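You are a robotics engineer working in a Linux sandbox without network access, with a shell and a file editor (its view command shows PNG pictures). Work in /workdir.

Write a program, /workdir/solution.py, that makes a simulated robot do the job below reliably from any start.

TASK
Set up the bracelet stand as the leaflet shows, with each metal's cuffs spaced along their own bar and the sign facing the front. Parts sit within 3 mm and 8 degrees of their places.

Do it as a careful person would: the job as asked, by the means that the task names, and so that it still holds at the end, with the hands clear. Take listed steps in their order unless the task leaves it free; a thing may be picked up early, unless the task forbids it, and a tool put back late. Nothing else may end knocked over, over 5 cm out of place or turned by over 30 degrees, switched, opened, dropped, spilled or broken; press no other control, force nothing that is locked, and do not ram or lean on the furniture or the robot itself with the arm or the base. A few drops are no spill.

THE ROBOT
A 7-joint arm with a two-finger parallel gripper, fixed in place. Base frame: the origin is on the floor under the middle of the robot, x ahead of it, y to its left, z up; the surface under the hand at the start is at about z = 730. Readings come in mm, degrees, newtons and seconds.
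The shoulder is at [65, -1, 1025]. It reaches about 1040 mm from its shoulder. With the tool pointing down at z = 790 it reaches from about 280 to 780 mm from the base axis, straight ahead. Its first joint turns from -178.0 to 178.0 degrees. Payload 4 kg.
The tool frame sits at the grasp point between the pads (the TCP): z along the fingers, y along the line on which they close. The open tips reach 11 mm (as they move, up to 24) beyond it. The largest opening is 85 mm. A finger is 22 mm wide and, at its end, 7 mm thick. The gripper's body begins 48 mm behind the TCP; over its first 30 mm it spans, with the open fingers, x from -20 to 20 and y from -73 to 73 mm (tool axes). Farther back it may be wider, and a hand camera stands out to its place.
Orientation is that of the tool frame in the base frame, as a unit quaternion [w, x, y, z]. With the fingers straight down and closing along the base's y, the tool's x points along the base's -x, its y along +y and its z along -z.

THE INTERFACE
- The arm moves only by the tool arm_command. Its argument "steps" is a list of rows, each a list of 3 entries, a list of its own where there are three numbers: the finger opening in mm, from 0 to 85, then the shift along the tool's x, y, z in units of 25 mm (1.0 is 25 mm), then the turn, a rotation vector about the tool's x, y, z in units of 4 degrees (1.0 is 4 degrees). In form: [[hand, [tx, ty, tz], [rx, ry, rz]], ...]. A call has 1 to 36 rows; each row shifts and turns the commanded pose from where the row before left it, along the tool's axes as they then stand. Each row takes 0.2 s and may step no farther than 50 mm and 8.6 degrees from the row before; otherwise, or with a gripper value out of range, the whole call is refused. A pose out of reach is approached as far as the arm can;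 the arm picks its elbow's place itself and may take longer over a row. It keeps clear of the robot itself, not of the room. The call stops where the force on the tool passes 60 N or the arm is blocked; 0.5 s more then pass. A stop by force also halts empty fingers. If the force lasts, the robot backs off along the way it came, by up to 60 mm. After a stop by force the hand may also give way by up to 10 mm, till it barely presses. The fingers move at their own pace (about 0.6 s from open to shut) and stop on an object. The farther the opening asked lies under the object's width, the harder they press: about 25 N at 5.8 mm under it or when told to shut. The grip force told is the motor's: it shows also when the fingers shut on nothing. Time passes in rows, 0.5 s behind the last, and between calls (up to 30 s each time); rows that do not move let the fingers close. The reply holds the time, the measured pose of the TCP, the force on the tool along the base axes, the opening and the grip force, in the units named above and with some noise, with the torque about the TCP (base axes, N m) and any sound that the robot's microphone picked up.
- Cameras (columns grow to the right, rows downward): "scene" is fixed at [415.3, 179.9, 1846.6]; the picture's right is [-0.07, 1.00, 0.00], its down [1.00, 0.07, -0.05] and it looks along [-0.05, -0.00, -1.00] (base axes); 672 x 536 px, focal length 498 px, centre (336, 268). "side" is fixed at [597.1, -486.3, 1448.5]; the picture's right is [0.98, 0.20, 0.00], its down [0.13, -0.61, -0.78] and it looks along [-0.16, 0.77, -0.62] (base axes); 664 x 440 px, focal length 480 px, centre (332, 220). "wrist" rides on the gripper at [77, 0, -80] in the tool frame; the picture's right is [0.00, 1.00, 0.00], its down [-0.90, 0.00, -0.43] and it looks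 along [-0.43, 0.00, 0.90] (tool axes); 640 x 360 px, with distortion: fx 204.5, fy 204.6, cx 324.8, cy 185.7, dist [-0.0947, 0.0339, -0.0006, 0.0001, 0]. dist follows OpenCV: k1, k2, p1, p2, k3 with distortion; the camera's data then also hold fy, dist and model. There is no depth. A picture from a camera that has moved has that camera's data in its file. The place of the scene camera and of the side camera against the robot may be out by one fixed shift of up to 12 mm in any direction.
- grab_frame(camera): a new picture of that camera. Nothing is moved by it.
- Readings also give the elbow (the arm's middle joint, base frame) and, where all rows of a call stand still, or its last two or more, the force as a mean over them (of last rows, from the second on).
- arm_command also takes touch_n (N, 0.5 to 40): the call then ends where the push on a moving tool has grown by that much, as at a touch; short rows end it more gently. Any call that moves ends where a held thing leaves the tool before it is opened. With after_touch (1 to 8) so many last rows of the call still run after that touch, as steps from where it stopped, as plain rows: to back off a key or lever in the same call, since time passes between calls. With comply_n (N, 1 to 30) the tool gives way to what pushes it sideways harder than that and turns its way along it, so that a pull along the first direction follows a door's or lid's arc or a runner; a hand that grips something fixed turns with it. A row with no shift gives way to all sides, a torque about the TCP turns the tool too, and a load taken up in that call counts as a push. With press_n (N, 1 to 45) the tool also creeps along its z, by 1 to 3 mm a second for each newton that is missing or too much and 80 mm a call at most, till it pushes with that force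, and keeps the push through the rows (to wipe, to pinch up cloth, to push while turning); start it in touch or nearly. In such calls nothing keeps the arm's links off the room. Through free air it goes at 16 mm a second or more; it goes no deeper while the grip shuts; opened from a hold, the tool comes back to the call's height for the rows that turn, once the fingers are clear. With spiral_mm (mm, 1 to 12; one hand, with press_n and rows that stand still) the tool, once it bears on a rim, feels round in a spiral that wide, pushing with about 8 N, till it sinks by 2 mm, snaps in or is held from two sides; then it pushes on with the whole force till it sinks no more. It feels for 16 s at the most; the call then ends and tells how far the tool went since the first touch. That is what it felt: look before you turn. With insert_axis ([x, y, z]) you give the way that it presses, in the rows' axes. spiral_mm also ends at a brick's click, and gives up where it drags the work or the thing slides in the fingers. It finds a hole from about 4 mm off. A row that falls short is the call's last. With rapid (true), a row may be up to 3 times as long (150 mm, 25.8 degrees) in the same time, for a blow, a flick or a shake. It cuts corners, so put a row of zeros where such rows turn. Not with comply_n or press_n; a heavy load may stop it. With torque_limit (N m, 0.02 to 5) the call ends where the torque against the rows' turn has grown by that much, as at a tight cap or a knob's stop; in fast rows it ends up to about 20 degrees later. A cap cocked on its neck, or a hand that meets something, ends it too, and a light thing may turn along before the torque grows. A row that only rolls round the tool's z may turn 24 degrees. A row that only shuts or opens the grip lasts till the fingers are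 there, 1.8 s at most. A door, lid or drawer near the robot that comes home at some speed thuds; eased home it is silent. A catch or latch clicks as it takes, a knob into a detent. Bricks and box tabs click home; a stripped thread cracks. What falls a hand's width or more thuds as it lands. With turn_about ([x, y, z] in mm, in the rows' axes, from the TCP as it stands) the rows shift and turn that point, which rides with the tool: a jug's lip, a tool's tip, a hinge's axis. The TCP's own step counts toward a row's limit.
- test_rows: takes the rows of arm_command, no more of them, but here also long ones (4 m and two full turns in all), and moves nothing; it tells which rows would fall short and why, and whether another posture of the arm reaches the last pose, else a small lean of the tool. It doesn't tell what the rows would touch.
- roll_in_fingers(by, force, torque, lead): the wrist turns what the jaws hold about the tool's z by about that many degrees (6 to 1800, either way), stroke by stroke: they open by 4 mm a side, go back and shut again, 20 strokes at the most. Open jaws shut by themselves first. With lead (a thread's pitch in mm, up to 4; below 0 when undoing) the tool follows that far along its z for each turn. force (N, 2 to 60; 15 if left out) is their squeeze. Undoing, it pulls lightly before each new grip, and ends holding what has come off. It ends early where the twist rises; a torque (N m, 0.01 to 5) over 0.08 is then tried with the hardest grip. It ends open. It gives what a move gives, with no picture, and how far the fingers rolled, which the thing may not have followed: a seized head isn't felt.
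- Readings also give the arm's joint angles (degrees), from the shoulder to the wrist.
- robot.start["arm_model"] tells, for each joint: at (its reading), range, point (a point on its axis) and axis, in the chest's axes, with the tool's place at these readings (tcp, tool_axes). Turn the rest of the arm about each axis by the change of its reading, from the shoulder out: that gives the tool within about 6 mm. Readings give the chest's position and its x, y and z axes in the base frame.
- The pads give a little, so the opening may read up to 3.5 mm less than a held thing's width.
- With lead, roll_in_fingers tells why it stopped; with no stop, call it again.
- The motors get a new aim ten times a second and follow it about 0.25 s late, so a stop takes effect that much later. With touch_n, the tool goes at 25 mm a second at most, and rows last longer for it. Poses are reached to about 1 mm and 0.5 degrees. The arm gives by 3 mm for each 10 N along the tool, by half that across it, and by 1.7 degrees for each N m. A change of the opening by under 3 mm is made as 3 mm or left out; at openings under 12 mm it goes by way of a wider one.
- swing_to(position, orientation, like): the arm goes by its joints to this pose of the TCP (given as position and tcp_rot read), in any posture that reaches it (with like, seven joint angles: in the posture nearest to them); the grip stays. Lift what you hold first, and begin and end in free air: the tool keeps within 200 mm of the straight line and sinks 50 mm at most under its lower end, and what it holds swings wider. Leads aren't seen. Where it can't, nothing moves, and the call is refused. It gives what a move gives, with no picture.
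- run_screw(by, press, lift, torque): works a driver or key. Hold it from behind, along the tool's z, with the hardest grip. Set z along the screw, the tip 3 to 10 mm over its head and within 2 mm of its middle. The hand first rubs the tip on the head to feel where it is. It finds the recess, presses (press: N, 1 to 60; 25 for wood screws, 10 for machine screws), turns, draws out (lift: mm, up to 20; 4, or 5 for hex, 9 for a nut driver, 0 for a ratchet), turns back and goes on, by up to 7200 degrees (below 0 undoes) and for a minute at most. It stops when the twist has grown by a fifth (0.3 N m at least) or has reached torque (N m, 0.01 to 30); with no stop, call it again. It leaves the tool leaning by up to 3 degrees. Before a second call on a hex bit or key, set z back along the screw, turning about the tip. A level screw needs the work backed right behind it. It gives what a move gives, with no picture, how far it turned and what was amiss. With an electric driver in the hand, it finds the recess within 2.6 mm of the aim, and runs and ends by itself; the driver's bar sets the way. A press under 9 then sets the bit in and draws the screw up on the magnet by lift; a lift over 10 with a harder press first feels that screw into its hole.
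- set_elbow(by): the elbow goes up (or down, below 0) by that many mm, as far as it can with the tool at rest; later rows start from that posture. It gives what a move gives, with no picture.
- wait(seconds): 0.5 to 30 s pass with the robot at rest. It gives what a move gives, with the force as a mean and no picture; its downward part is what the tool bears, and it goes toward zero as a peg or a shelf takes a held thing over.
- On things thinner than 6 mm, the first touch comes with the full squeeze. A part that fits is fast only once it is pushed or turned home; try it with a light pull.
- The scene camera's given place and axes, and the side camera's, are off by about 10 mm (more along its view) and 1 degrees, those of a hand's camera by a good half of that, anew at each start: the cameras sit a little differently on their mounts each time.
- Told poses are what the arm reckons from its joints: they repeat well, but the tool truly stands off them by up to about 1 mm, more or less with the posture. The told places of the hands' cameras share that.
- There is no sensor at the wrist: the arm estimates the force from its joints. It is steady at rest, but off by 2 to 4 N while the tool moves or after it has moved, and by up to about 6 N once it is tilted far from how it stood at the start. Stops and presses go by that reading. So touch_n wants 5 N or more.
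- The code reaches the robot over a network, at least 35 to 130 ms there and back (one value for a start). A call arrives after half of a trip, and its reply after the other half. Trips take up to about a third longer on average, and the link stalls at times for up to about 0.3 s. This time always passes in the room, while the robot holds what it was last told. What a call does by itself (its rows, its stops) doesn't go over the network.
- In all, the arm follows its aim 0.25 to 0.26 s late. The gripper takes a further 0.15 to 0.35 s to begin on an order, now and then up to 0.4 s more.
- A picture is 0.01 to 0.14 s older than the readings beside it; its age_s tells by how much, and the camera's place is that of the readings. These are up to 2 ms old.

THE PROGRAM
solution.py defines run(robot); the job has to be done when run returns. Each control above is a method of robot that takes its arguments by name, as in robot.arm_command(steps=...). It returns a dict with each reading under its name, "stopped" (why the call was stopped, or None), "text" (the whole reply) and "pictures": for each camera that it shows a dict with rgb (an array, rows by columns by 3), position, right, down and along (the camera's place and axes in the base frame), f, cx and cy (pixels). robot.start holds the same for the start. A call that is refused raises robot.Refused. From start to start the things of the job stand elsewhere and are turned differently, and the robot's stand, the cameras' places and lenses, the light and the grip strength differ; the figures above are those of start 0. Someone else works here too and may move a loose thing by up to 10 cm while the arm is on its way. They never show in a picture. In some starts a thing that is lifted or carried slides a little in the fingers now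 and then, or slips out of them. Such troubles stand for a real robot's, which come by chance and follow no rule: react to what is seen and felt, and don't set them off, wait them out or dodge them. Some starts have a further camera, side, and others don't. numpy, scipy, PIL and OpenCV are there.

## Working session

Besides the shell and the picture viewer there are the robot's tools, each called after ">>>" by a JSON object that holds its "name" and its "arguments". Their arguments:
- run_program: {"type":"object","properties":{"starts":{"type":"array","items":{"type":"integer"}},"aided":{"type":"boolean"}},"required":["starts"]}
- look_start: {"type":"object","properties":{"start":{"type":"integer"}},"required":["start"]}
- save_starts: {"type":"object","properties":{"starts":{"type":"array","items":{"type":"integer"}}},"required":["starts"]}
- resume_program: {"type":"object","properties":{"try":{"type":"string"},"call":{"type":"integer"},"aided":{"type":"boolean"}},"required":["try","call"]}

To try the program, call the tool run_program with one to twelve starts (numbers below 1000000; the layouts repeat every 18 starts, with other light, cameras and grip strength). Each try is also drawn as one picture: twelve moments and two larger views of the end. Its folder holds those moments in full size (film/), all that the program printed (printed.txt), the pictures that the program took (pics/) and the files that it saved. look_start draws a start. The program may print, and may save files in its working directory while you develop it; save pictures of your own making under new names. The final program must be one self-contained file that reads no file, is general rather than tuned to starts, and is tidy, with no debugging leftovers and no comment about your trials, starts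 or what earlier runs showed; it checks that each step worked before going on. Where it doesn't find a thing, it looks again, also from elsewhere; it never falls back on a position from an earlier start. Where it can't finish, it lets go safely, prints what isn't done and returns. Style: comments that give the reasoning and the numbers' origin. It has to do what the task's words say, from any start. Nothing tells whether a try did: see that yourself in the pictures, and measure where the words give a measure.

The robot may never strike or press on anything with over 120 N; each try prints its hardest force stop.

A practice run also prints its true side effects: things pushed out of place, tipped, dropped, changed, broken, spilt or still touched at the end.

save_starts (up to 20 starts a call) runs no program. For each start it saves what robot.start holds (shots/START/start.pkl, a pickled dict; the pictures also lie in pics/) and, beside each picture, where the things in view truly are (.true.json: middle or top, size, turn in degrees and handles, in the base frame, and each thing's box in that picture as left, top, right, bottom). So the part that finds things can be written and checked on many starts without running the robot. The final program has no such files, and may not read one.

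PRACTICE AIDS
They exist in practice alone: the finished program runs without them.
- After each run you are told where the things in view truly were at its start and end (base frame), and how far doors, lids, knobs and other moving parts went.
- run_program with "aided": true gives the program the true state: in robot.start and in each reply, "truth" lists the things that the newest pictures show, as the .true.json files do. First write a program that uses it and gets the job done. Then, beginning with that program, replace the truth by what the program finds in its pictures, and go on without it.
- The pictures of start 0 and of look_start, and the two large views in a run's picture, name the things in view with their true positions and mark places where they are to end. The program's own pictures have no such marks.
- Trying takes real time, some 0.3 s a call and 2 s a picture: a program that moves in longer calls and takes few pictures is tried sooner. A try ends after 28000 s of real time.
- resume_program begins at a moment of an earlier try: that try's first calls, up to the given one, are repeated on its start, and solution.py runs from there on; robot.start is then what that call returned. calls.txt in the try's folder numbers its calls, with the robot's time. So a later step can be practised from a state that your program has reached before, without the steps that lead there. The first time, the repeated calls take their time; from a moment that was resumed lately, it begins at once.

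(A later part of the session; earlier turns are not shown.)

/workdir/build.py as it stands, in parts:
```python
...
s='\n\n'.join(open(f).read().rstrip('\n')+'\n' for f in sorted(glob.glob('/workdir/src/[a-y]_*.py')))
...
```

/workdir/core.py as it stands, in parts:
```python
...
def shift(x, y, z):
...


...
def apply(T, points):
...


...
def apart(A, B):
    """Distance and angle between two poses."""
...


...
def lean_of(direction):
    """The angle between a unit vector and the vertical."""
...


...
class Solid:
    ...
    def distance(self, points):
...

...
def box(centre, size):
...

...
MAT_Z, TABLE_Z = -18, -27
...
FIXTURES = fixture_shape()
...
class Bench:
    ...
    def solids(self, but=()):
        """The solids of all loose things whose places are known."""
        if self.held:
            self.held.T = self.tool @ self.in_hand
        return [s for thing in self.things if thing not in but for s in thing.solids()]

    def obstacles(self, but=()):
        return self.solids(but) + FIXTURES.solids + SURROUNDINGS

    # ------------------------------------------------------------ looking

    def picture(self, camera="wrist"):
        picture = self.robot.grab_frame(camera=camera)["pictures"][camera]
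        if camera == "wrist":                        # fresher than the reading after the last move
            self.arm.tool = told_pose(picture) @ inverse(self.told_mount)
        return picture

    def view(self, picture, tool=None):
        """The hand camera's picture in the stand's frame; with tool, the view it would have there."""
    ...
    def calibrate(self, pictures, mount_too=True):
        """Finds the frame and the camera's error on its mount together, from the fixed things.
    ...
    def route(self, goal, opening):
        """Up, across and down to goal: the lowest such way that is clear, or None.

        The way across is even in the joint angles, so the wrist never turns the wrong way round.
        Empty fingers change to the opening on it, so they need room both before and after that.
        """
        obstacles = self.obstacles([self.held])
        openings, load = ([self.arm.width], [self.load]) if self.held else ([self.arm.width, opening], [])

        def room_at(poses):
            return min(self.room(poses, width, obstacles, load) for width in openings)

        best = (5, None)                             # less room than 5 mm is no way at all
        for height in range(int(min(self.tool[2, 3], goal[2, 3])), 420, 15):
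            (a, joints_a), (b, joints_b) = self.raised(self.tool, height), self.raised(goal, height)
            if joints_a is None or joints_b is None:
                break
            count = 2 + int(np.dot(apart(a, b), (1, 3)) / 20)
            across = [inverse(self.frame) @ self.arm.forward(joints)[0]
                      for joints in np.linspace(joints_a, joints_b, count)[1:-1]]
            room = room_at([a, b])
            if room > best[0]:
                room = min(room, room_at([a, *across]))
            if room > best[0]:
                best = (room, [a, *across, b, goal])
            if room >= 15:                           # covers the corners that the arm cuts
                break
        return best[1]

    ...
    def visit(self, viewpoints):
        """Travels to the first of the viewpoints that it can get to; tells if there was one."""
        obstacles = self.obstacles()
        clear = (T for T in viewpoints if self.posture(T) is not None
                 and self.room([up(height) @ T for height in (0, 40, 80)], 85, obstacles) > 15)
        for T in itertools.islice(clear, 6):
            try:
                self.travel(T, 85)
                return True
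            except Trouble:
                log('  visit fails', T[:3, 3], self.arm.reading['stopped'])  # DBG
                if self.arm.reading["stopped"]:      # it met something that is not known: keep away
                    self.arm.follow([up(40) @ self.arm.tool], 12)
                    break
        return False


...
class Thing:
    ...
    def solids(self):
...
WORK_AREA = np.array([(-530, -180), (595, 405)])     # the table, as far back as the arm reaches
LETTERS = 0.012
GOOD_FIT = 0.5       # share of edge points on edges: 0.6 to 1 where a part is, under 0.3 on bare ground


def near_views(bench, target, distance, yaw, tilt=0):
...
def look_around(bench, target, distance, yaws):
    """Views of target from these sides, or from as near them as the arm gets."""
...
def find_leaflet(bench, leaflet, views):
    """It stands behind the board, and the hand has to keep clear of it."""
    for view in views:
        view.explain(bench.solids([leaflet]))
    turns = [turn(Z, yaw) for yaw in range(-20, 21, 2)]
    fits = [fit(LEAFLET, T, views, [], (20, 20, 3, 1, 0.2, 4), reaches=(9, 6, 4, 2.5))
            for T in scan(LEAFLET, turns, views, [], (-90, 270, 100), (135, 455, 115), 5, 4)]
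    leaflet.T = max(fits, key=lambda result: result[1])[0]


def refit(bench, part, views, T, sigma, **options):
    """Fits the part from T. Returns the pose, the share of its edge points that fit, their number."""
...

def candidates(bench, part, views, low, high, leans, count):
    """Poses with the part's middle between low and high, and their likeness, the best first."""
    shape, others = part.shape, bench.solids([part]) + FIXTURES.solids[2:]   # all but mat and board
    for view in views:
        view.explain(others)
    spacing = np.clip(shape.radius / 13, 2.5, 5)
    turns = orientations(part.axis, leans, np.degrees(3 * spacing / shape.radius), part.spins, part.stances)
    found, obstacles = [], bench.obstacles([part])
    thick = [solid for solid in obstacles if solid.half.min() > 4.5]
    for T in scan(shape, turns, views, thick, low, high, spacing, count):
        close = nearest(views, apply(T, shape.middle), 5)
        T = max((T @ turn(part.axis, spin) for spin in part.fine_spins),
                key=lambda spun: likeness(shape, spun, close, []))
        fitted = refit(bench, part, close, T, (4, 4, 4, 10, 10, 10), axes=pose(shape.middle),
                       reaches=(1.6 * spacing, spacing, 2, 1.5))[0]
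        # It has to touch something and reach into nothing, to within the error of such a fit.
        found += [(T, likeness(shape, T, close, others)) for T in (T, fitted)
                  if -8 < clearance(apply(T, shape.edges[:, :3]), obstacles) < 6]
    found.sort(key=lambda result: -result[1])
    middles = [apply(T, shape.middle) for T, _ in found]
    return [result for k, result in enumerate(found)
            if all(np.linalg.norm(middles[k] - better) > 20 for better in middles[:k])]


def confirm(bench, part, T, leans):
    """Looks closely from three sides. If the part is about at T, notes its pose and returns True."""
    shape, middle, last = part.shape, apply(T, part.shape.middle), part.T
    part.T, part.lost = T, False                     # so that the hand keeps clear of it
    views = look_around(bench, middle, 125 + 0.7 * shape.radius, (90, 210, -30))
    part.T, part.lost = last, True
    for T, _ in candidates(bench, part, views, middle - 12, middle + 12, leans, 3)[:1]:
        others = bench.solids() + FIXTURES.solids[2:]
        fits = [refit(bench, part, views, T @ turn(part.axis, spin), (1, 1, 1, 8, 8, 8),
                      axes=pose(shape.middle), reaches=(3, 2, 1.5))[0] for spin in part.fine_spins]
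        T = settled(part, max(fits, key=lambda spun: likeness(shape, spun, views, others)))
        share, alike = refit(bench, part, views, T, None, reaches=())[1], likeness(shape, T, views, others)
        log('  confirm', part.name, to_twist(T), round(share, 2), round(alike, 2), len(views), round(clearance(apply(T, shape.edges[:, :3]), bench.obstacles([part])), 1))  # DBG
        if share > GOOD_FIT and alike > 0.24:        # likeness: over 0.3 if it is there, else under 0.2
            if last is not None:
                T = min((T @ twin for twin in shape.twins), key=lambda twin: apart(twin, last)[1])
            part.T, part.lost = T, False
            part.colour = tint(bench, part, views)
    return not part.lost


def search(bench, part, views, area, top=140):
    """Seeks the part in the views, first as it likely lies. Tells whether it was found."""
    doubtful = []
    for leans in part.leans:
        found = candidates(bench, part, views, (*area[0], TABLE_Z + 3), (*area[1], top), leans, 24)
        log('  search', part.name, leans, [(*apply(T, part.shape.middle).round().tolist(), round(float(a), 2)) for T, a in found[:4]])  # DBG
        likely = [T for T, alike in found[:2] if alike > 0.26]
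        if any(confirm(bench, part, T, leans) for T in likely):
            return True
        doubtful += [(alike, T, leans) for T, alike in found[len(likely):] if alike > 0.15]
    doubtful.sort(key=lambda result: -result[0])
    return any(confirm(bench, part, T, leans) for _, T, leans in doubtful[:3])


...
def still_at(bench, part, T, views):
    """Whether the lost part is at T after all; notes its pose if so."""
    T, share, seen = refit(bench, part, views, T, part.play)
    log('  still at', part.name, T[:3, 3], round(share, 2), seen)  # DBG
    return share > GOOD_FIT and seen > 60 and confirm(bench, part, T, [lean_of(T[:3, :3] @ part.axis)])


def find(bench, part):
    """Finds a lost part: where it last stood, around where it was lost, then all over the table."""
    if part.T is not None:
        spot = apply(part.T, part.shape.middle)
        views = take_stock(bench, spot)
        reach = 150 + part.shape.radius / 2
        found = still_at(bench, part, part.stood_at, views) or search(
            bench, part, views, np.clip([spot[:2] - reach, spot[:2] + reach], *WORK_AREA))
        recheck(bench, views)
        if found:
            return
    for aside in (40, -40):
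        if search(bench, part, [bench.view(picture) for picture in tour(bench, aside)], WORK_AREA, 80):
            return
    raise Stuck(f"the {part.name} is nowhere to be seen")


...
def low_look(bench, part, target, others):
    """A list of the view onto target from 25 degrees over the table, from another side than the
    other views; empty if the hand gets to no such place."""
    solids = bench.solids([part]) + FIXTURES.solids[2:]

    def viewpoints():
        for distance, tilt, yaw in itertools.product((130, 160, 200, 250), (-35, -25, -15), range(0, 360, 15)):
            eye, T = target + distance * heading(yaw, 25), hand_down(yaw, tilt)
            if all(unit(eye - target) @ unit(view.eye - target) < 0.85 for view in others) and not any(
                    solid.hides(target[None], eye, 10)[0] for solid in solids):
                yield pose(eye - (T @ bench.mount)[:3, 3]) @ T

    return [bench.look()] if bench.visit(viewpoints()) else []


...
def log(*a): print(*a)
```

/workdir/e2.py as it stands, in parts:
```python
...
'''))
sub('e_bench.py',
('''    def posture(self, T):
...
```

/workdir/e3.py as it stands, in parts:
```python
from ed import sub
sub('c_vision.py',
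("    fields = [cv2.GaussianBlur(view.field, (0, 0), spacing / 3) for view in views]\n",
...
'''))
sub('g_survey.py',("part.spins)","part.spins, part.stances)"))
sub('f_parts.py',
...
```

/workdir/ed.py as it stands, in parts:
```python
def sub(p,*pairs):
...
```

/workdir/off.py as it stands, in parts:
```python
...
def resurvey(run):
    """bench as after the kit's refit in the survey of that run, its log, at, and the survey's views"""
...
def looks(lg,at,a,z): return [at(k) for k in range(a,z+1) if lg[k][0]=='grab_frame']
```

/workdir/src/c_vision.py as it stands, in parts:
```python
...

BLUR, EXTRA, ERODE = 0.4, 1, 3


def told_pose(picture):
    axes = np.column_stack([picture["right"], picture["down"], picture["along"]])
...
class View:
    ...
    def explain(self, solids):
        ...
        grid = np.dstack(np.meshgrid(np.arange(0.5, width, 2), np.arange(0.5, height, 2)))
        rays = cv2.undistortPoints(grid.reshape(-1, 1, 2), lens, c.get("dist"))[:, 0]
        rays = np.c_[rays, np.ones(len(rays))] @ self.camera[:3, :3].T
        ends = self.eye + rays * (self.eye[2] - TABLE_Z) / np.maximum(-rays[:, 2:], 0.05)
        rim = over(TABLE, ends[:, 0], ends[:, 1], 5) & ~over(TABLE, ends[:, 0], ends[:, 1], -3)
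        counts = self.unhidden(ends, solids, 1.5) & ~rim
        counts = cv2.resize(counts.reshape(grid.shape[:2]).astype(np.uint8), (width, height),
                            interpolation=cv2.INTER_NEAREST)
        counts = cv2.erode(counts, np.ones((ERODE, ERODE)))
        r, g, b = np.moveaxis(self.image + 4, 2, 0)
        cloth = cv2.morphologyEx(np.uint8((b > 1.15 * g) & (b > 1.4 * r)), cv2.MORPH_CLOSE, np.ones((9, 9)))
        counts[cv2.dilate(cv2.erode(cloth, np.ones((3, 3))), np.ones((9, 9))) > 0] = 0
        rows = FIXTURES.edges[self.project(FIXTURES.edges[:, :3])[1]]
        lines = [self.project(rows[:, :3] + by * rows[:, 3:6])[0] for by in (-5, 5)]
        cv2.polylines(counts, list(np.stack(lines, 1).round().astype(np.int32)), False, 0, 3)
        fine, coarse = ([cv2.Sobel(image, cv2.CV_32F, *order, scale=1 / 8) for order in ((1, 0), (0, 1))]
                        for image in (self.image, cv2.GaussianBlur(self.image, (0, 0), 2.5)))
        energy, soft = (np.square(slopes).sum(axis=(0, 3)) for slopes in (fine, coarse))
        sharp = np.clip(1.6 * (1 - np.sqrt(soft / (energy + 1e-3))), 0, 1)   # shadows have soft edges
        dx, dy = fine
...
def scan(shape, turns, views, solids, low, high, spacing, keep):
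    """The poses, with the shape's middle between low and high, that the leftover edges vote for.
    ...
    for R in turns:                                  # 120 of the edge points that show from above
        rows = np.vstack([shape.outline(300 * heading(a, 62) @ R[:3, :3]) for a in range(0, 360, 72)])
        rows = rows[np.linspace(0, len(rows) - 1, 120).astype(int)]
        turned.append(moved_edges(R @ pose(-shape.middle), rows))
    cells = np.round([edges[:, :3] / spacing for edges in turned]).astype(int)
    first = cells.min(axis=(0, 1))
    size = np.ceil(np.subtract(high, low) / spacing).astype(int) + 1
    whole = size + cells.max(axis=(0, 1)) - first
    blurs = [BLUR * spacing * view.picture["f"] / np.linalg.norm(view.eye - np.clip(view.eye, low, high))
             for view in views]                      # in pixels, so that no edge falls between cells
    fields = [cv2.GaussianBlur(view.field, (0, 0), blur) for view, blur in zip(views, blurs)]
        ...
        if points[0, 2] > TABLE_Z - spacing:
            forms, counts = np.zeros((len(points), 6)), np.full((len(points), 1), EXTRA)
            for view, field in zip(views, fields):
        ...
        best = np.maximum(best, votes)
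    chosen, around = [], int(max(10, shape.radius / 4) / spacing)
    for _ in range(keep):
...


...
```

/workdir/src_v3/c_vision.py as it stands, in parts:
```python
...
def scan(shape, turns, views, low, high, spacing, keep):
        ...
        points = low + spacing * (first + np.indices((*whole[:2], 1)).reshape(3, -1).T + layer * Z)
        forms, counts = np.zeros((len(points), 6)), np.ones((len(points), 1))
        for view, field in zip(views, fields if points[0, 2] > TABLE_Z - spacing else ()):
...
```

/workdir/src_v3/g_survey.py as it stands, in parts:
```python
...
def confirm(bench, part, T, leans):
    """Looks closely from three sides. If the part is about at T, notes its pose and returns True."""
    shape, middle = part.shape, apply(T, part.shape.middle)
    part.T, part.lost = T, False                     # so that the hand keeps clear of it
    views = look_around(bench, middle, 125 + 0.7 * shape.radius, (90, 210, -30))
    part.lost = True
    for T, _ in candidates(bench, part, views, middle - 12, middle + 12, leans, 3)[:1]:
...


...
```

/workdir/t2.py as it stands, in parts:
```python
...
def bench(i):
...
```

```bash
cd /workdir && cat src/i_*.py; cat x_run.py dbg.py build.py off.py lg.py ed.py
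```

```text
# ---------------------------------------------------------------- taking and setting a part

def fit_in_hand(bench, view):
    """The held part's pose in the tool as the view shows it, and how well it fits.

    Between the pads it can slide down, and swing if it is held beside its middle.
    """
    part, tool = bench.held, bench.tool
    at_pads = tool @ turn(Y, np.degrees(np.arctan2(-tool[2, 0], -tool[2, 2])))       # z points down
    lever = apply(inverse(at_pads) @ tool @ bench.in_hand, part.shape.middle)[0]
    T, share, seen = refit(bench, part, [view], tool @ bench.in_hand,
                           (0.4, 0.3, 3, 0.3, 3 if abs(lever) > 8 else 0.4, 0.3),
                           axes=inverse(tool @ bench.in_hand) @ at_pads)
    log('  in hand', to_twist(inverse(tool) @ T @ inverse(bench.in_hand)), round(share, 2), seen, bench.arm.width)  # DBG
    return inverse(tool) @ T, share


def follow_slide(bench):
    """Compares the held part with how it looked when taken: the errors of the fit cancel in that."""
    (now, share), (then, share_then) = fit_in_hand(bench, bench.look()), bench.as_seen
    skin = bench.held.shape.skin
    if share < 0.5 * share_then:
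        bench.load = np.vstack([apply(turn(Y, swing), bench.load) for swing in range(-90, 91, 30)])
        raise Trouble(f"the {bench.held.name} has shifted in the fingers")
    if np.linalg.norm(apply(now, skin) - apply(then, skin), axis=1).max() > 2:
        log('  slid', to_twist(now @ inverse(then)))  # DBG
        bench.in_hand, bench.as_seen = now @ inverse(then) @ bench.in_hand, (now, share_then)


def let_go(bench):
    """Opens the fingers and draws them off."""
    part, tool = bench.held, bench.tool
    bench.arm.set_fingers(bench.grip.opening)
    part.T, bench.held = tool @ bench.in_hand, None
    part.stood_at = part.T
    bench.move([backed(tool, part.overlook)], 15)


def put_back(bench):
    """Frees the hand after a trouble: lowers the part the way it came, as far as it goes."""
    part, way = bench.held, bench.way_out[::-1]
    if min(apart(bench.tool, T)[0] for T in along_path(way, 3)) > 8:
        bench.travel(way[0])
    bench.move([T for T in way if T[2, 3] < bench.tool[2, 3] + 1] or way[-1:], 10, touch=8)
    let_go(bench)
    part.lost, part.failed = True, part.failed + [way[-1]]


def fetch(bench, part, move):
    """Takes the part and lifts it clear."""
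    arm, grip = bench.arm, move.grip
    part.stood_at = part.T
    bench.travel(backed(part.T @ grip.T, part.overlook), grip.opening)
    T, share, _ = refit(bench, part, [bench.look()], part.T, part.slack())
    log(part.name, 'at', to_twist(T), 'moved', to_twist(inverse(part.T) @ T), round(share, 2))  # DBG
    if share < GOOD_FIT:
        part.lost = True
        raise Trouble(f"the {part.name} is not where it was")
    way_out = [on @ inverse(part.T) @ T @ grip.T for on in [part.T] + move.way_out]
    part.T, part.begun, at = T, True, way_out[0]
    above = backed(at, part.overlook)
    touched = bench.move([above, backed(at, 8)], 12, touch=8) or bench.move([at], 5, touch=8)
    log('  down', touched, to_twist(inverse(at) @ bench.tool), arm.reading['ft_force'], arm.reading['joint angles'])  # DBG
    if touched and bench.tool[2, 3] > at[2, 3] + 2.5:
        bench.move([above], 12)
        part.lost, part.failed = True, part.failed + [at]
        raise Trouble(f"the fingers met something at the {part.name}")
    arm.set_fingers(0)
    # The pads centre the part between them; otherwise it stays where it was.
    beside = to_twist(inverse(bench.tool) @ at)
    bench.held, bench.grip, bench.way_out = part, grip, way_out
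    bench.in_hand = shift(beside[0], 0, beside[2]) @ inverse(grip.T)
    bench.load = apply(bench.in_hand, part.shape.skin)
    bench.as_seen = fit_in_hand(bench, bench.view(bench.picture()))
    if not bench.fingers_hold(grip) or bench.as_seen[1] < 0.6 * GOOD_FIT:
        width = arm.width
        let_go(bench)
        part.lost = True
        raise Trouble(f"the fingers, at {width:.0f} mm, do not hold the {part.name} as they should")
    if bench.move(way_out[1:], 12, touch=7):         # more would lift the mat's end
        raise Trouble(f"the {part.name} catches on something")
    follow_slide(bench)


def seat(bench, part, place):
    """Sets the held part in the place, trying a little differently where it meets a rim."""
    for attempt in range(5):
        way = part.way_in(place, attempt)
        bench.travel(way[0] @ inverse(bench.in_hand))
        follow_slide(bench)
        tools = [T @ inverse(bench.in_hand) for T in way]
        touched = bench.move(tools[:2], 12, touch=8) or bench.move(tools[2:], 3, touch=part.push)
        short = bench.tool[2, 3] - tools[-1][2, 3]
        log('  seat', attempt, touched, (bench.tool - tools[-1])[:3, 3], bench.arm.reading['ft_force'], bench.arm.reading['joint angles'])  # DBG
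        if short < part.caught:
            return let_go(bench)
        bench.move([up(tools[0][2, 3] - bench.tool[2, 3]) @ bench.tool], 10)
    raise Trouble(f"the {part.name} does not go into its place")


def inspect(bench, part, place):
    """Measures a part that has been set at place; from low down too, if it seems not to be there."""
    views = [bench.look()]
    for more in (True, True, False):
        T, share, seen = refit(bench, part, views, place, part.seated_play)
        log('  inspect', part.name, to_twist(inverse(place) @ T), round(share, 2), seen, bench.arm.reading['clock'])  # DBG
        part.T = part.stood_at = T
        if more and (share < GOOD_FIT or not part.is_at(place) or isinstance(part, (Ring, Post))):
            views += low_look(bench, part, apply(place, part.shape.middle), views[1:])
        else:
            break
    part.lost = share < GOOD_FIT


def carry(bench, part, place):
    """Makes the part's next move towards place. Tells whether there is one."""
    if isinstance(part, Post) and lean_of(part.T[:3, 2]) < 15:
        turn_of_peg(bench, part)
    if isinstance(part, Sign):
        read_sign(bench, part)
    move = plan(bench, part, place)
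    if move:
        log('plan', part.name, round(move.room, 1), move.grip.width, len(move.way_out), to_twist(move.place))  # DBG
        fetch(bench, part, move)
        seat(bench, part, move.place)
        inspect(bench, part, move.place)
    return bool(move)


# ---------------------------------------------------------------- the job

# One step of the leaflet: parts that are all alike, and their places in the order of filling.
Step = collections.namedtuple("Step", "parts places")


def note_metal(bench, part, views):
    part.metal = tint(bench, part, views) if part.colour is None else part.colour
    if part.metal is None:
        part.metal = tint(bench, part, low_look(bench, part, part.T[:3, 3], []))
    if part.metal is None:
        raise Stuck(f"the metal of a {part.name} is not to be made out")


def survey(bench):
    """Finds the kit, and returns the leaflet's steps."""
    sides = [Side("side", shift(*place, MAT_Z + TAB_DEPTH)) for place in SIDE_HOLDERS]
    bars = [Bar("bar", shift(u, v, MAT_Z + BAR_RADIUS) @ turn(Z, 90)) for u, v in BAR_PLACES]
    cuffs = [Cuff("cuff", T) for T in Cuff.racks]
    sign, post, rings = Sign("sign", Sign.racks[0]), Post("post"), [Ring("ring"), Ring("ring")]
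    leaflet = Thing("leaflet", LEAFLET, shift(50, 230, TABLE_Z))
    bench.things = [*sides, *bars, *cuffs, sign, leaflet, post, *rings]
    pictures = [find_stand(bench)] + tour(bench)
    share = bench.calibrate(pictures)
    if share < 0.7:                                  # over 0.9 is usual
        pictures += tour(bench, 40)
        if bench.calibrate(pictures) < 0.7:
            raise Stuck("the kit does not look as it should")
    log('survey', round(share, 2), to_twist(bench.frame), to_twist(bench.mount_error))  # DBG
    views = [bench.view(picture) for picture in pictures]
    find_leaflet(bench, leaflet, views)
    for part in (*sides, *bars, *cuffs, sign):
        part.T, share, _ = refit(bench, part, nearest(views, part.T[:3, 3], 4), part.T, part.play)
        part.lost = share < GOOD_FIT
        if share < 0.7: log('  kit', part.name, to_twist(part.T), round(share, 2))  # DBG
    for part in (post, *rings):
        search(bench, part, views, WORK_AREA, 42 if part is post else 12)
    find_all(bench)
    for part in (*cuffs, *rings):
        note_metal(bench, part, views)
    log('metals', [c.metal.round(2).tolist() for c in sorted(cuffs, key=lambda c: -c.metal[0]) + rings])  # DBG
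    # Copper is the reddest of the metals and aluminium the least; brass is yellower than silver.
    cuffs.sort(key=lambda cuff: -cuff.metal[0])
    rings.sort(key=lambda ring: -ring.metal[1])
    steps = [Step(sides, [shift(u, 0, 0) for u in (SLOT_U, -SLOT_U)]),
             Step(bars, [shift(0, v, floor + BAR_END / 2) for v, floor in NOTCHES])]
    for k in (2, 1, 0):
        (v, floor), row = NOTCHES[k], sorted(cuffs[3 * k:3 * k + 3], key=lambda cuff: cuff.T[1, 3])
        hanging = floor + BAR_END / 2 + BAR_RADIUS + CUFF_WALL - CUFF_RADIUS
        steps.append(Step(row, [shift(u, v, hanging) for u in CUFF_PLACES]))
        for cuff in row:
            cuff.name = CUFF_METALS[k] + " cuff"
    steps.append(Step([post], [shift(*HOLE, 0)]))
    for k, (ring, metal) in enumerate(zip(rings, ("brass", "silver"))):
        ring.name = metal + " ring"
        steps.append(Step([ring], [shift(*HOLE, FLANGE_TOP + (k + 0.5) * RING_HEIGHT)]))
    return steps + [Step([sign], [shift(0, SIGN_V, -SIGN_DEPTH)])]


def empty_places(step):
    return [place for place in step.places if not any(part.is_at(place) for part in step.parts)]


def advance(bench, step):
    """Brings one of the step's parts nearer to the first of its empty places."""
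    place = empty_places(step)[0]
    spare = [part for part in step.parts if not any(part.is_at(other) for other in step.places)]
    spare.sort(key=lambda part: not part.begun)
    if not any(carry(bench, part, place) for part in spare):
        raise Stuck(f"there is no room to grip the {spare[0].name}")


def do_step(bench, step):
    """Fills the step's places; after any trouble it frees the hand, looks again and goes on."""
    for _ in range(8 + 3 * len(step.places)):
        try:
            if bench.held:
                put_back(bench)
            find_all(bench)
            if not empty_places(step):
                return
            advance(bench, step)
        except Trouble as trouble:
            print(f"Trouble: {trouble}.")
            log('TROUBLE', trouble, bench.tool[:3, 3], bench.arm.reading['clock'])  # DBG
    raise Stuck("the troubles do not end")


def review(bench):
    """Looks over the finished stand for parts that have left their places since."""
    recheck(bench, look_around(bench, (30, 0, 60), 230, (10, 90, 170)))


def leave(bench):
    """Sets down what the hand still holds, and takes the hand up and clear."""
    for _ in range(2):
        try:
            if bench.held:
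                put_back(bench)
        except Trouble:
            bench.way_out = [bench.tool, pose((*bench.tool[:2, 3], TABLE_Z + 25), bench.tool[:3, :3])][::-1]
    if bench.frame is not None and not bench.held:
        bench.visit(near_views(bench, BOARD[0], 430, 90))


def run(robot):
    bench, steps = Bench(robot), []
    try:
        steps = survey(bench)
        for step in steps:
            do_step(bench, step)
        review(bench)
        for step in steps:
            do_step(bench, step)
    except (Stuck, robot.Refused) as reason:
        print(f"Stopped: {reason}.")
    leave(bench)
    missing = [step.parts[0].name for step in steps for _ in empty_places(step)] if steps else ["all parts"]
    print("Not in place: " + ", ".join(missing) + "." if missing else "The stand is set up.")
LOG=[]
def log(*a):
    LOG.append(f'[{len(REC.log)-1}] '+' '.join(str(x) for x in a))
    open('log.txt','w').write('\n'.join(LOG)+'\n')
_run=run
def run(robot):
    global REC
    REC=Recorder(robot)
    try: _run(REC)
    except Exception: traceback.print_exc(file=__import__('sys').stdout)
    REC.save()
# ======== practice only
import pickle, time as _time, traceback, copy, os
class Recorder:
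    def __init__(s, robot, replay=()):
        s.robot, s.log, s.replay = robot, [], list(replay)
        s.start = robot.start
        if s.replay: s.start = s.replay.pop(0)[2]
        s.log.append(('start', {}, s.start)); s.t0=_time.time()
    def __getattr__(s, name):
        if name == 'Refused': return s.robot.Refused
        def call(**k):
            r = s.replay.pop(0)[2] if s.replay else getattr(s.robot, name)(**k)
            s.log.append((name, k, r))
            return r
        return call
    def save(s):
        out=[]
        for n,k,r in s.log:
            r=dict(r)
            if r.get('pictures'):
                r['pictures']={c:dict(p,rgb=cv2.imencode('.png',p['rgb'])[1]) for c,p in r['pictures'].items()}
            out.append((n,k,r))
        pickle.dump(out,open('log.pkl','wb'))
def load_log(f):
    log=pickle.load(open(f,'rb'))
    for n,k,r in log:
        for p in (r.get('pictures') or {}).values(): p['rgb']=cv2.imdecode(p['rgb'],1)
    return log
np.set_printoptions(precision=2,suppress=True,linewidth=200)
import glob,sys,re
s='\n\n'.join(open(f).read().rstrip('\n')+'\n' for f in sorted(glob.glob('/workdir/src/[a-y]_*.py')))
open('/workdir/core.py','w').write(s+'\ndef log(*a): print(*a)\n')
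if len(sys.argv)>1 and sys.argv[1]=='final': open('/workdir/solution.py','w').write(''.join(l for l in s.splitlines(True) if '# DBG' not in l))
elif len(sys.argv)>1: open('/workdir/solution.py','w').write(s+'\n\n'+'\n'.join(open(f).read() for f in sys.argv[1:]))
from core import *
exec(open('/workdir/dbg.py').read())
from mont import mont
import glob,time,sys
def kit():
    sides=[Side('s',shift(*p,-4.5)) for p in SIDE_HOLDERS]
    bars=[Bar('b',shift(u,60,-6)@turn(Z,90)) for u in (-167,-222,-277)]
    cuffs=[Cuff('c',shift(u,v,17)) for v in RACK_V for u in RACK_PLACES]
    return sides+bars+cuffs+[Sign('sign',shift(*SIGN_HOLDER,-18)),Thing('leaflet',LEAFLET,shift(50,230,TABLE_Z))]
def surveyed(i):
    f=sorted(glob.glob(f'/workdir/runs/0[01][90]_start{i}/log.pkl'))[-1]
    log=load_log(f)
    class R: start=log[0][2]
    b=Bench(R); b.things=kit(); pics=[r['pictures']['wrist'] for n,k,r in log if n=='grab_frame']
    b.frame=b.surveyed_frame=find_mat(pics[:1]); b.calibrate(pics)
    return b,pics
def overlay(view,items,solids=(),sc=2,crop=None):
    im=cv2.resize(view.picture['rgb'][...,::-1],None,fx=sc,fy=sc,interpolation=cv2.INTER_CUBIC); allp=[]
    for shape,T in items:
        rows=view.outline(shape,T); rows=rows[view.unhidden(rows[:,:3],list(solids)+[s.moved(T) for s in shape.solids])]
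        for x,y in (view.project(rows[:,:3])[0]+0.5)*sc-0.5:
            im[int(round(y)),int(round(x))]=(255,0,255)
    if crop is not None:
        c=((view.project(np.array(crop[0],float)[None])[0][0]+0.5)*sc).astype(int); h=crop[1]*sc
        im=cv2.getRectSubPix(im,(2*h,2*h),(float(c[0]),float(c[1])))
    return im
def restore(run):
    """bench with frame and mount of a run, and its log"""
    log_=load_log(f'/workdir/runs/{run}/log.pkl')
    class R: start=log_[0][2]
    b=Bench(R); b.things=kit()
    l=[x for x in open(f'/workdir/runs/{run}/log.txt') if 'survey' in x][0].split('[')
    F,M=[from_twist(np.array([float(x) for x in s.split(']')[0].split()])) for s in l[2:4]]
    b.frame=b.surveyed_frame=F; b.mount_error=M
    def at(k):
        for n,a,r in log_[:k+1][::-1]:
            if 'gripper_width' in r: b.arm.note(r); break
        class Rb:
            def grab_frame(camera): return log_[k][2]
        b.robot=Rb
        return b.look()
    return b,log_,at
def resurvey(run):
    """bench as after the kit's refit in the survey of that run, its log, at, and the survey's views"""
    b,lg,at=restore(run)
    k=int([x for x in open(f'/workdir/runs/{run}/log.txt') if 'survey' in x][0][1:].split(']')[0])
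    views=[b.view(r['pictures']['wrist']) for n,a,r in lg[:k+1] if n=='grab_frame' and 'wrist' in r['pictures']]
    find_leaflet(b,b.things[-1],views)
    for p in b.things[:-1]: p.T=refit(b,p,nearest(views,p.T[:3,3],4),p.T,p.play)[0]
    return b,lg,at,views
def looks(lg,at,a,z): return [at(k) for k in range(a,z+1) if lg[k][0]=='grab_frame']
import sys,re,glob
# short digest of a run's logs
pat=sys.argv[2] if len(sys.argv)>2 else 'TROUBLE|stock|still at|visit fails|confirm|search|seat [1-9]|recheck|kit '
for f in sorted(glob.glob(f'/workdir/runs/{sys.argv[1]}*/log.txt')):
    print('==',f.split('/')[-2])
    for l in open(f):
        if re.search(pat,l): print(re.sub(r'(\d)\.0\b',r'\1',re.sub(r' +',' ',l.rstrip().replace('np.float64','')))[:170])
def sub(p,*pairs):
    p='/workdir/src/'+p; s=open(p).read()
    for a,b in pairs:
        if isinstance(a,tuple):
            i=s.index(a[0]); j=s.index(a[1],i) if a[1] else len(s); s=s[:i]+b+s[j:]
        else:
            assert a in s,(p,a); s=s.replace(a,b)
    open(p,'w').write(s)
```

```bash
cd /workdir && cp -r src src_v4 && cat t27.py t28.py t12.py t6.py pic.py x_drop.py; ls runs | tr '\n' ' '; nproc; free -g
```

```text
from off import *
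b,lg,at,_=resurvey('016_start45'); views=looks(lg,at,19,25); part=Post('p'); shape=POST
print(shape.middle,shape.radius)
middle=np.array([-128,236,10.]); others=b.solids()+FIXTURES.solids[2:]
for v in views: v.explain(others)
G=shift(-129,235.5,-14); print(likeness(shape,G,views,others),refit(b,part,views,G,(2,2,1,1,1,.01))[1:])
turns=orientations(part.axis,(0,),10,(0,)); print(len(turns))
for T in scan(shape,turns,views,[s for s in b.obstacles() if s.half.min()>4.5],middle-12,middle+12,3.1,3):
    T2=refit(b,part,views,T,(4,4,4,10,10,10),axes=pose(shape.middle),reaches=(5,3.1,2,1.5))[0]
    print(to_twist(T),to_twist(T2),[round(clearance(apply(t,shape.edges[:,:3]),b.obstacles()),1) for t in (T,T2)],likeness(shape,T2,views,others))
print(candidates(b,part,views,middle-12,middle+12,(0,),3))
from off import *
import core
def stock(run,a,z,idx,fix=None):
    b,lg,at,_=resurvey(run)
    if fix: fix(b)
    pics=[v.picture for v in looks(lg,at,a,z)]; part=b.things[idx]; part.lost=True
    b.calibrate(pics,mount_too=False); return b,part,[b.view(p) for p in pics]
def f19(b): b.things[0].T=shift(100,0,0)
cases=[stock('014_start19',74,84,1,f19),stock('016_start48',86,96,0)]
for core.BLUR,core.EXTRA,core.ERODE in eval(sys.argv[1]):
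  for b,part,views in cases:
    t=time.time(); part.leans
    f=candidates(b,part,views,(-530,-150,-24),(-170,270,100),part.leans[0],24)
    print(core.BLUR,core.EXTRA,core.ERODE,[(*apply(T,part.shape.middle).round().astype(int).tolist(),round(lean_of(T[:3,0])),round(float(a),2)) for T,a in f[:3]],round(time.time()-t),flush=True)
    others=b.solids([part])+FIXTURES.solids[2:]
    S=scan(SIDE,orientations(X,part.leans[0],7.7,part.spins,part.stances),views,[s for s in b.obstacles([part]) if s.half.min()>4.5],(-530,-150,-24),(-170,270,100),5,24)
    m=apply(f[0][0],SIDE.middle); print('   rank',[k for k,T in enumerate(S) if np.linalg.norm(apply(T,SIDE.middle)-m)<10])
from off import *
for i in map(int,sys.argv[1:]):
    b,pics=surveyed(i); views=[b.view(p) for p in pics]; L,PT,c=pickle.load(open(f'v/s{i}.pkl','rb'))
    b.things[-1].T=L; out=[]
    for part,top,truth in ((Post('p'),42,[PT]),(Ring('r'),12,[T for T,_ in c[:2]])):
        t=time.time()
        cs=candidates(b,part,views,(*WORK_AREA[0],-24),(*WORK_AREA[1],top),part.leans[0],24)
        out.append(' '.join(('*' if min(apart(T,G)[0] for G in truth)<5 else str(T[:3,3].round().astype(int).tolist()).replace(' ',''))+f'{a:.2f}' for T,a in cs[:len(truth)+1])+f' ({time.time()-t:.0f}s)')
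        part.T,part.lost=truth[0],False; b.things.append(part)
    print(i,' | '.join(out),flush=True)
from t2 import *
np.set_printoptions(precision=1,suppress=True)
def scene(i):
    b=bench(i)
    L,PT,c=pickle.load(open(f'v/s{i}.pkl','rb'))
    sides=[Side('s',shift(*p,-4.5)) for p in SIDE_HOLDERS]
    bars=[Bar('b',shift(u,60,-6)@turn(Z,90)) for u in (-167,-222,-277)]
    cf=[Cuff('c',T) for T in Cuff.racks]
    cuffs=[cf[k] for k in (1,5,6, 2,3,7, 0,4,8)]
    sign=Sign('sign',shift(*SIGN_HOLDER,-18)); post=Post('p',PT); rings=[Ring('r',T) for T,_ in c[:2]]
    parts=sides+bars+cuffs+[post]+rings+[sign]
    b.things=parts+[Thing('l',LEAFLET,L)]
    goals=[shift(100,0,0),shift(-100,0,0)]+[shift(0,v,z+6) for v,z in NOTCHES]+[shift(u,v,z+6-15.2) for v,z in NOTCHES[::-1] for u in CUFF_PLACES]+[shift(*HOLE,0),shift(*HOLE,14),shift(*HOLE,22),shift(0,SIGN_V,-12)]
    return b,parts,goals
if __name__=='__main__':
  for i in map(int,sys.argv[1:]):
    t0=time.time(); b,parts,goals=scene(i); out=[]
    for p,g in zip(parts,goals):
        m=plan(b,p,g)
        if m is None: out.append(f'{p.name}:NONE'); p.T=g; continue
        out.append(f'{p.name}:{m.room:.1f}/{lean_of_hand(p.T@m.grip.T):.0f}'+('*' if apart(m.place,g)[0]>1 else '')+('' if m.grip.width in (9,24,13,16.6,22,6) else 'W')); p.T=g
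    print(i,' '.join(out),round(time.time()-t0),flush=True)
import sys,pickle,cv2,numpy as np
from mont import mont
ims=[]
for a in sys.argv[2:]:
    run,ks=a.split(':'); l=pickle.load(open(f'runs/{run}/log.pkl','rb'))
    for k in map(int,ks.split(',')):
        while l[k][0]!='grab_frame': k+=1
        im=cv2.imdecode(list(l[k][2]['pictures'].values())[0]['rgb'],1)[...,::-1].copy()
        cv2.putText(im,f'{run[-7:]} {k}',(4,16),0,0.5,(0,255,255),1); ims.append(im)
n=int(sys.argv[1])
while len(ims)%n: ims.append(ims[0]*0)
cv2.imwrite('v/pic.png',np.vstack([np.hstack(ims[k:k+n]) for k in range(0,len(ims),n)]))
def let_fall(bench, part, goal, rng):
    way=part.way_in(goal,0); path=[bench.tool]+bench.route(way[0]@inverse(bench.in_hand))
    d=np.r_[0,np.cumsum([apart(a,b)[0] for a,b in zip(path,path[1:])])]
    s=rng.uniform(0,d[-1]); k=np.searchsorted(d,s)-1
    end=between(path[k],path[k+1],(s-d[k])/(d[k+1]-d[k]))
    bench.move(path[1:k+1]+[end],30)
    where=(bench.tool@bench.in_hand)[:3,3].round()
    bench.arm.set_fingers(part.opening+10); bench.held=None; part.T=None
    bench.move([up(30)@bench.tool],30)
    log('dropped',part.name,where)
def _run(robot):
    bench=Bench(robot); steps=survey(bench)
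    rng=np.random.default_rng(int(robot.start['pictures']['wrist']['rgb'].sum()))
    early=bench.frame[1,3]>0
    for part,goal in steps:
        try:
            end=fetch(bench,part,goal)
            if (early and isinstance(part,(Side,Bar))) or (not early and not isinstance(part,(Side,Bar))): let_fall(bench,part,end,rng)
            else: seat(bench,part,end)
        except Trouble as t:
            log(t); bench.held=None; part.T=None; bench.arm.opening=85; bench.move([up(80)@bench.tool],30)
        if early and part is steps[4][0]: break
    bench.things=[t for t in bench.things if t.T is not None]; bench.arm.opening=85
    for u,v,yaw,tilt in ((-200,40,90,0),(-100,100,150,0),(0,0,90,20),(150,30,90,0),(330,30,60,10),(100,0,20,-10)):
        if bench.visit(near_views(bench,(u,v,0),330,yaw,tilt)): bench.picture()
002_start7 003_start7 004_start7 005_start7 006_start0 007_start7 008_start2 008_start6 009_start0 009_start1 009_start10 009_start11 009_start12 009_start3 009_start4 009_start5 009_start6 009_start7 009_start8 009_start9 010_start13 010_start14 010_start15 010_start16 010_start17 010_start2 011_start0 011_start7 012_start1 012_start2 012_start3 012_start4 012_start5 012_start6 012_start7 012_start9 013_start0 013_start1 013_start10 013_start13 013_start16 013_start4 014_start19 014_start22 014_start23 014_start24 014_start26 014_start27 014_start29 014_start30 015_start31 015_start32 015_start33 015_start34 016_start35 016_start44 016_start45 016_start48 2
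               total        used        free      shared  buff/cache   available
Mem:               3           0           3           0           0           3
Swap:              0           0           0
```

```bash
cd /workdir && cat > e4.py <<'EOF'
from ed import sub
sub('c_vision.py',
 ('BLUR, EXTRA, ERODE = 0.4, 1, 3\n\n\n',''),
 ('np.ones((ERODE, ERODE))','np.ones((3, 3))'),
 ('BLUR * spacing','0.25 * spacing'),
 ('np.full((len(points), 1), EXTRA)','np.ones((len(points), 1))'),
 ('int(max(10, shape.radius / 4) / spacing)','int(max(10, shape.radius / 8) / spacing)'))
sub('e_bench.py',
 ('''    # ------------------------------------------------------------ looking
''','''    def hazards(self):
        """What the travelling hand keeps clear of: a lost part may stand anywhere on the table."""
        heights = [min(2 * thing.shape.radius, 150) for thing in self.things if thing.lost]
        layer = [box((0, 0, MAT_Z), (3000, 3000, 2 * max(heights)))] if heights else []
        return self.obstacles([self.held]) + layer

    # ------------------------------------------------------------ looking
'''),
 ('''        obstacles = self.obstacles([self.held])
        openings''','''        obstacles = self.hazards()
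        openings'''),
 ('''        obstacles = self.obstacles()
        clear =''','''        obstacles = self.hazards()
        clear ='''))
sub('g_survey.py',
 ('''LETTERS = 0.012
GOOD_FIT = 0.5       # share of edge points on edges: 0.6 to 1 where a part is, under 0.3 on bare ground
''','''GOOD_FIT = 0.5       # share of edge points on edges: 0.6 to 1 where a part is, under 0.3 on bare ground
LETTERS = 0.015      # the brightness varies by about 0.05 over lettering, by under 0.01 on a blank face
'''),
 ('(20, 20, 3, 1, 0.2, 4)','(20, 20, 0.3, 1, 0.2, 4)'),
 ('def candidates(bench, part, views, low, high, leans, count):','def candidates(bench, part, views, low, high, leans, count, guesses=()):'),
 ('for T in scan(shape, turns, views, thick, low, high, spacing, count):','for T in [*guesses, *scan(shape, turns, views, thick, low, high, spacing, count)]:'),
 ('''    shape, middle, last = part.shape, apply(T, part.shape.middle), part.T
    part.T, part.lost = T, False                     # so that the hand keeps clear of it
    views = look_around(bench, middle, 125 + 0.7 * shape.radius, (90, 210, -30))
    part.T, part.lost = last, True
    for T, _ in candidates(bench, part, views, middle - 12, middle + 12, leans, 3)[:1]:
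''','''    shape, middle = part.shape, apply(T, part.shape.middle)
    views = look_around(bench, middle, 125 + 0.7 * shape.radius, (90, 210, -30))
    for T, _ in candidates(bench, part, views, middle - 12, middle + 12, leans, 4, [T])[:1]:
'''),
 ('''            if last is not None:
                T = min((T @ twin for twin in shape.twins), key=lambda twin: apart(twin, last)[1])
''','''            if part.T is not None:
                T = min((T @ twin for twin in shape.twins), key=lambda twin: apart(twin, part.T)[1])
'''),
 ('(*area[1], top), leans, 24)','(*area[1], top), leans,\n                           int(20 + part.shape.radius / 2))'),
 ('''    T, share, seen = refit(bench, part, views, T, part.play)
    log('  still at', part.name, T[:3, 3], round(share, 2), seen)  # DBG
    return share > GOOD_FIT and seen > 60 and confirm(bench, part, T, [lean_of(T[:3, :3] @ part.axis)])
''','''    middle, leans = apply(T, part.shape.middle), lean_of(T[:3, :3] @ part.axis) + np.array([0, 7, -7, 14, -14])
    found = candidates(bench, part, views, middle - 25, middle + 25, leans, 12, [T])
    log('  still at', part.name, [(*apply(T, part.shape.middle).round().tolist(), round(float(a), 2)) for T, a in found[:2]])  # DBG
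    return any(alike > 0.24 and confirm(bench, part, T, leans) for T, alike in found[:1])
'''),
 ('Whether the lost part is at T after all; notes its pose if so.','Whether the lost part is about at T after all, perhaps askew; notes its pose if so.'),
 ('''    solids = bench.solids([part]) + FIXTURES.solids[2:]

    def viewpoints():''','''    solids = [s for s in bench.solids([part]) + FIXTURES.solids[2:] if s.distance(target[None])[0] > 18]

    def viewpoints():'''))
sub('h_plan.py',
 ('''            if room > best[0]:
                best = (room, end)''','''            if room > best[0] + 0.01:
                best = (room, end)'''))
EOF
python3 e4.py && python3 build.py && cat > t28.py <<'EOF'
from off import *
import core
def stock(run,a,z,idx,fix=None):
    b,lg,at,_=resurvey(run)
    if fix: fix(b)
    pics=[v.picture for v in looks(lg,at,a,z)]; part=b.things[idx]; part.lost=True
    b.calibrate(pics,mount_too=False); return b,part,[b.view(p) for p in pics]
def f19(b): b.things[0].T=shift(100,0,0)
cases=[stock('014_start19',74,84,1,f19),stock('016_start48',86,96,0)]
def show(f,t): print([(*apply(T,part.shape.middle).round().astype(int).tolist(),round(lean_of(T[:3,0])),round(float(a),2)) for T,a in f[:3]],round(time.time()-t),flush=True)
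for b,part,views in cases:
    t=time.time(); show(candidates(b,part,views,(-530,-150,-24),(-170,270,100),part.leans[0],75),t)
    T=part.T; middle, leans = apply(T, part.shape.middle), lean_of(T[:3, :3] @ part.axis) + np.array([0, 7, -7, 14, -14])
    t=time.time(); show(candidates(b,part,views,middle-25,middle+25,leans,12,[T]),t)
EOF
export OMP_NUM_THREADS=1; python3 t28.py & (sed -i 's/(0,),10,(0,))/(0,),10,(0,),(0,))/' t27.py; python3 t27.py | head -5; python3 t12.py 0 3 7 9 11 12); wait
```

```text
[ 0.   0.  24.5] 38.748806433230946
0.3612336706956385 (np.float64(0.7626112759643917), 337)
1
[-127.6  236.4  -17.2    0.     0.     0. ] [-128.73  235.44  -13.68    0.2     0.27   -0.67] [np.float64(-3.2), np.float64(0.3)] 0.39971923317309094
[-127.6  236.4   -4.8    0.     0.     0. ] [-128.69  235.04   -5.78   -2.87    0.53    2.2 ] [np.float64(9.2), np.float64(7.8)] 0.24723661913644085
0 *0.44 [64,178,-5]0.09 (5s) | *0.55 *0.26 [-131,2,-13]0.19 (5s)
[(-377, 70, 54, 90, 0.51), (-251, 71, 73, 100, 0.21), (-250, 42, 73, 80, 0.2)] 14
[(-377, 70, 54, 90, 0.51), (-375, 45, 46, 83, 0.1), (-352, 45, 68, 104, 0.05)] 3
3 *0.54 [-30,132,-17]0.17 (5s) | *0.63 *0.51 [-130,-24,-14]0.22 (5s)
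[(-320, 69, 54, 98, 0.5), (-283, -141, 57, 68, 0.11), (-244, -127, 59, 90, 0.1)] 13
7 *0.40 [203,127,-16]0.12 (5s) | *0.59 *0.52 [-135,-33,-2]0.21 (5s)
[(-320, 69, 54, 98, 0.5), (-315, 63, 80, 102, 0.1), (-314, 50, 62, 92, 0.1)] 3
9 *0.39 [519,94,-17]0.12 (4s) | *0.47 *0.39 [-132,-3,-8]0.25 (5s)
11 *0.27 [-57,169,-15]0.12 (5s) | *0.55 *0.45 [-190,214,-22]0.20 (5s)
12 *0.45 [358,190,-16]0.05 (5s) | *0.38 *0.22 [315,257,-19]0.21 (4s)
```

```bash
cd /workdir && python3 build.py dbg.py x_run.py
```

```text
(no output)
```

>>> {"name": "run_program", "arguments": {"starts": [44,45,48]}}

```text
start 44: the program ran to its end; ended at 773 s after 405 calls; force stops 0; side effects: none; picture: runs/017_start44/film.png
truly, at the start (base frame, mm): stepped side middle [252.0, 513.0, 811.0], turned -45.0 degrees; stepped side middle [286.0, 479.0, 811.0], turned -45.0 degrees; velvet bar middle [316.0, 435.0, 751.0], turned 45.0 degrees; velvet bar middle [355.0, 396.0, 751.0], turned 45.0 degrees; velvet bar middle [394.0, 357.0, 751.0], turned 45.0 degrees; copper cuff middle [728.0, -19.0, 776.0], turned -45.0 degrees; copper cuff middle [623.0, -56.0, 776.0], turned -45.0 degrees; copper cuff middle [832.0, 18.0, 776.0], turned -45.0 degrees; brass cuff middle [691.0, -124.0, 776.0], turned -45.0 degrees; brass cuff middle [694.0, 15.0, 776.0], turned -45.0 degrees; brass cuff middle [798.0, 52.0, 776.0], turned -45.0 degrees; aluminium cuff middle [764.0, 86.0, 776.0], turned -45.0 degrees; aluminium cuff middle [762.0, -53.0, 776.0], turned -45.0 degrees; aluminium cuff middle [657.0, -90.0, 776.0], turned -45.0 degrees; shop sign middle [230.0, 292.0, 760.0], turned -45.0 degrees; ring post middle [631.0, 3.0, 776.0], turned 48.0 degrees
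truly, at the end (base frame, mm): stepped side middle [399.0, 267.0, 816.0], turned -45.0 degrees; stepped side middle [540.0, 126.0, 816.0], turned -45.0 degrees; velvet bar middle [513.0, 241.0, 878.0], turned -45.0 degrees; velvet bar middle [469.0, 197.0, 848.0], turned -45.0 degrees; velvet bar middle [425.0, 153.0, 818.0], turned -45.0 degrees; copper cuff middle [426.0, 153.0, 805.0], turned -44.0 degrees; copper cuff middle [387.0, 191.0, 805.0], turned -45.0 degrees; copper cuff middle [464.0, 114.0, 805.0], turned -45.0 degrees; brass cuff middle [431.0, 235.0, 835.0], turned -45.0 degrees; brass cuff middle [469.0, 197.0, 835.0], turned -45.0 degrees; brass cuff middle [507.0, 156.0, 835.0], turned -45.0 degrees; aluminium cuff middle [552.0, 202.0, 865.0], turned -45.0 degrees; aluminium cuff middle [514.0, 241.0, 865.0], turned -43.0 degrees; aluminium cuff middle [475.0, 280.0, 865.0], turned -45.0 degrees; shop sign middle [230.0, 292.0, 760.0], turned -45.0 degrees; ring post middle [554.0, 55.0, 782.0], turned 134.0 degrees
Trouble: the fingers, at 0 mm, do not hold the silver ring as they should.
Stopped: there is no room to grip the silver ring.
Not in place: silver ring, sign.

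start 45: the program ran to its end; ended at 844 s after 461 calls; force stops 0; side effects: none; picture: runs/017_start45/film.png
truly, at the start (base frame, mm): stepped side middle [217.0, 619.0, 811.0], turned -45.0 degrees; stepped side middle [251.0, 585.0, 811.0], turned -45.0 degrees; velvet bar middle [281.0, 541.0, 751.0], turned 45.0 degrees; velvet bar middle [320.0, 502.0, 751.0], turned 45.0 degrees; velvet bar middle [359.0, 463.0, 751.0], turned 45.0 degrees; copper cuff middle [692.0, 87.0, 776.0], turned -45.0 degrees; copper cuff middle [588.0, 50.0, 776.0], turned -45.0 degrees; copper cuff middle [797.0, 124.0, 776.0], turned -45.0 degrees; brass cuff middle [655.0, -18.0, 776.0], turned -45.0 degrees; brass cuff middle [658.0, 121.0, 776.0], turned -45.0 degrees; brass cuff middle [763.0, 158.0, 776.0], turned -45.0 degrees; aluminium cuff middle [729.0, 192.0, 776.0], turned -45.0 degrees; aluminium cuff middle [726.0, 53.0, 776.0], turned -45.0 degrees; aluminium cuff middle [622.0, 16.0, 776.0], turned -45.0 degrees; shop sign middle [194.0, 398.0, 760.0], turned -45.0 degrees; ring post middle [510.0, 560.0, 767.0], turned 20.0 degrees
truly, at the end (base frame, mm): stepped side middle [364.0, 374.0, 816.0], turned -45.0 degrees; stepped side middle [505.0, 231.0, 816.0], turned -45.0 degrees; velvet bar middle [478.0, 347.0, 878.0], turned -45.0 degrees; velvet bar middle [434.0, 303.0, 848.0], turned -46.0 degrees; velvet bar middle [391.0, 259.0, 818.0], turned -45.0 degrees; copper cuff middle [390.0, 259.0, 805.0], turned -44.0 degrees; copper cuff middle [353.0, 297.0, 805.0], turned -45.0 degrees; copper cuff middle [429.0, 219.0, 805.0], turned -45.0 degrees; brass cuff middle [396.0, 342.0, 835.0], turned -45.0 degrees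; brass cuff middle [433.0, 301.0, 835.0], turned -45.0 degrees; brass cuff middle [473.0, 263.0, 835.0], turned -45.0 degrees; aluminium cuff middle [515.0, 306.0, 865.0], turned -44.0 degrees; aluminium cuff middle [478.0, 346.0, 865.0], turned -44.0 degrees; aluminium cuff middle [439.0, 385.0, 865.0], turned -44.0 degrees; shop sign middle [361.0, 229.0, 765.0], turned -45.0 degrees; ring post middle [519.0, 161.0, 782.0], turned -134.0 degrees
Trouble: the brass ring is not where it was.
The stand is set up.

start 48: the program ran to its end; ended at 807 s after 448 calls; force stops 0; side effects: none; picture: runs/017_start48/film.png
truly, at the start (base frame, mm): stepped side middle [441.0, 284.0, 811.0], turned -90.0 degrees; stepped side middle [441.0, 236.0, 811.0], turned -90.0 degrees; velvet bar middle [431.0, 184.0, 751.0], turned 0.0 degrees; velvet bar middle [431.0, 129.0, 751.0], turned 0.0 degrees; velvet bar middle [431.0, 74.0, 751.0], turned 0.0 degrees; copper cuff middle [401.0, -428.0, 776.0], turned -90.0 degrees; copper cuff middle [301.0, -380.0, 776.0], turned -90.0 degrees; copper cuff middle [501.0, -476.0, 776.0], turned -90.0 degrees; brass cuff middle [301.0, -476.0, 776.0], turned -90.0 degrees; brass cuff middle [401.0, -380.0, 776.0], turned -90.0 degrees; brass cuff middle [501.0, -428.0, 776.0], turned -90.0 degrees; aluminium cuff middle [501.0, -380.0, 776.0], turned -90.0 degrees; aluminium cuff middle [401.0, -476.0, 776.0], turned -90.0 degrees; aluminium cuff middle [301.0, -428.0, 776.0], turned -90.0 degrees; shop sign middle [269.0, 144.0, 760.0], turned -90.0 degrees; ring post middle [546.0, -40.0, 776.0], turned -157.0 degrees
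truly, at the end (base frame, mm): stepped side middle [372.0, 7.0, 816.0], turned -90.0 degrees; stepped side middle [371.0, -193.0, 816.0], turned -90.0 degrees; velvet bar middle [434.0, -93.0, 878.0], turned -90.0 degrees; velvet bar middle [372.0, -92.0, 848.0], turned -90.0 degrees; velvet bar middle [310.0, -92.0, 818.0], turned -90.0 degrees; copper cuff middle [310.0, -93.0, 805.0], turned -88.0 degrees; copper cuff middle [310.0, -39.0, 805.0], turned -90.0 degrees; copper cuff middle [309.0, -148.0, 805.0], turned -89.0 degrees; brass cuff middle [372.0, -38.0, 835.0], turned -90.0 degrees; brass cuff middle [371.0, -94.0, 835.0], turned -90.0 degrees; brass cuff middle [371.0, -148.0, 835.0], turned -89.0 degrees; aluminium cuff middle [434.0, -148.0, 865.0], turned -89.0 degrees; aluminium cuff middle [434.0, -94.0, 865.0], turned -89.0 degrees; aluminium cuff middle [433.0, -38.0, 865.0], turned -90.0 degrees; shop sign middle [267.0, -93.0, 765.0], turned -90.0 degrees; ring post middle [331.0, -253.0, 782.0], turned -180.0 degrees
The stand is set up.
```

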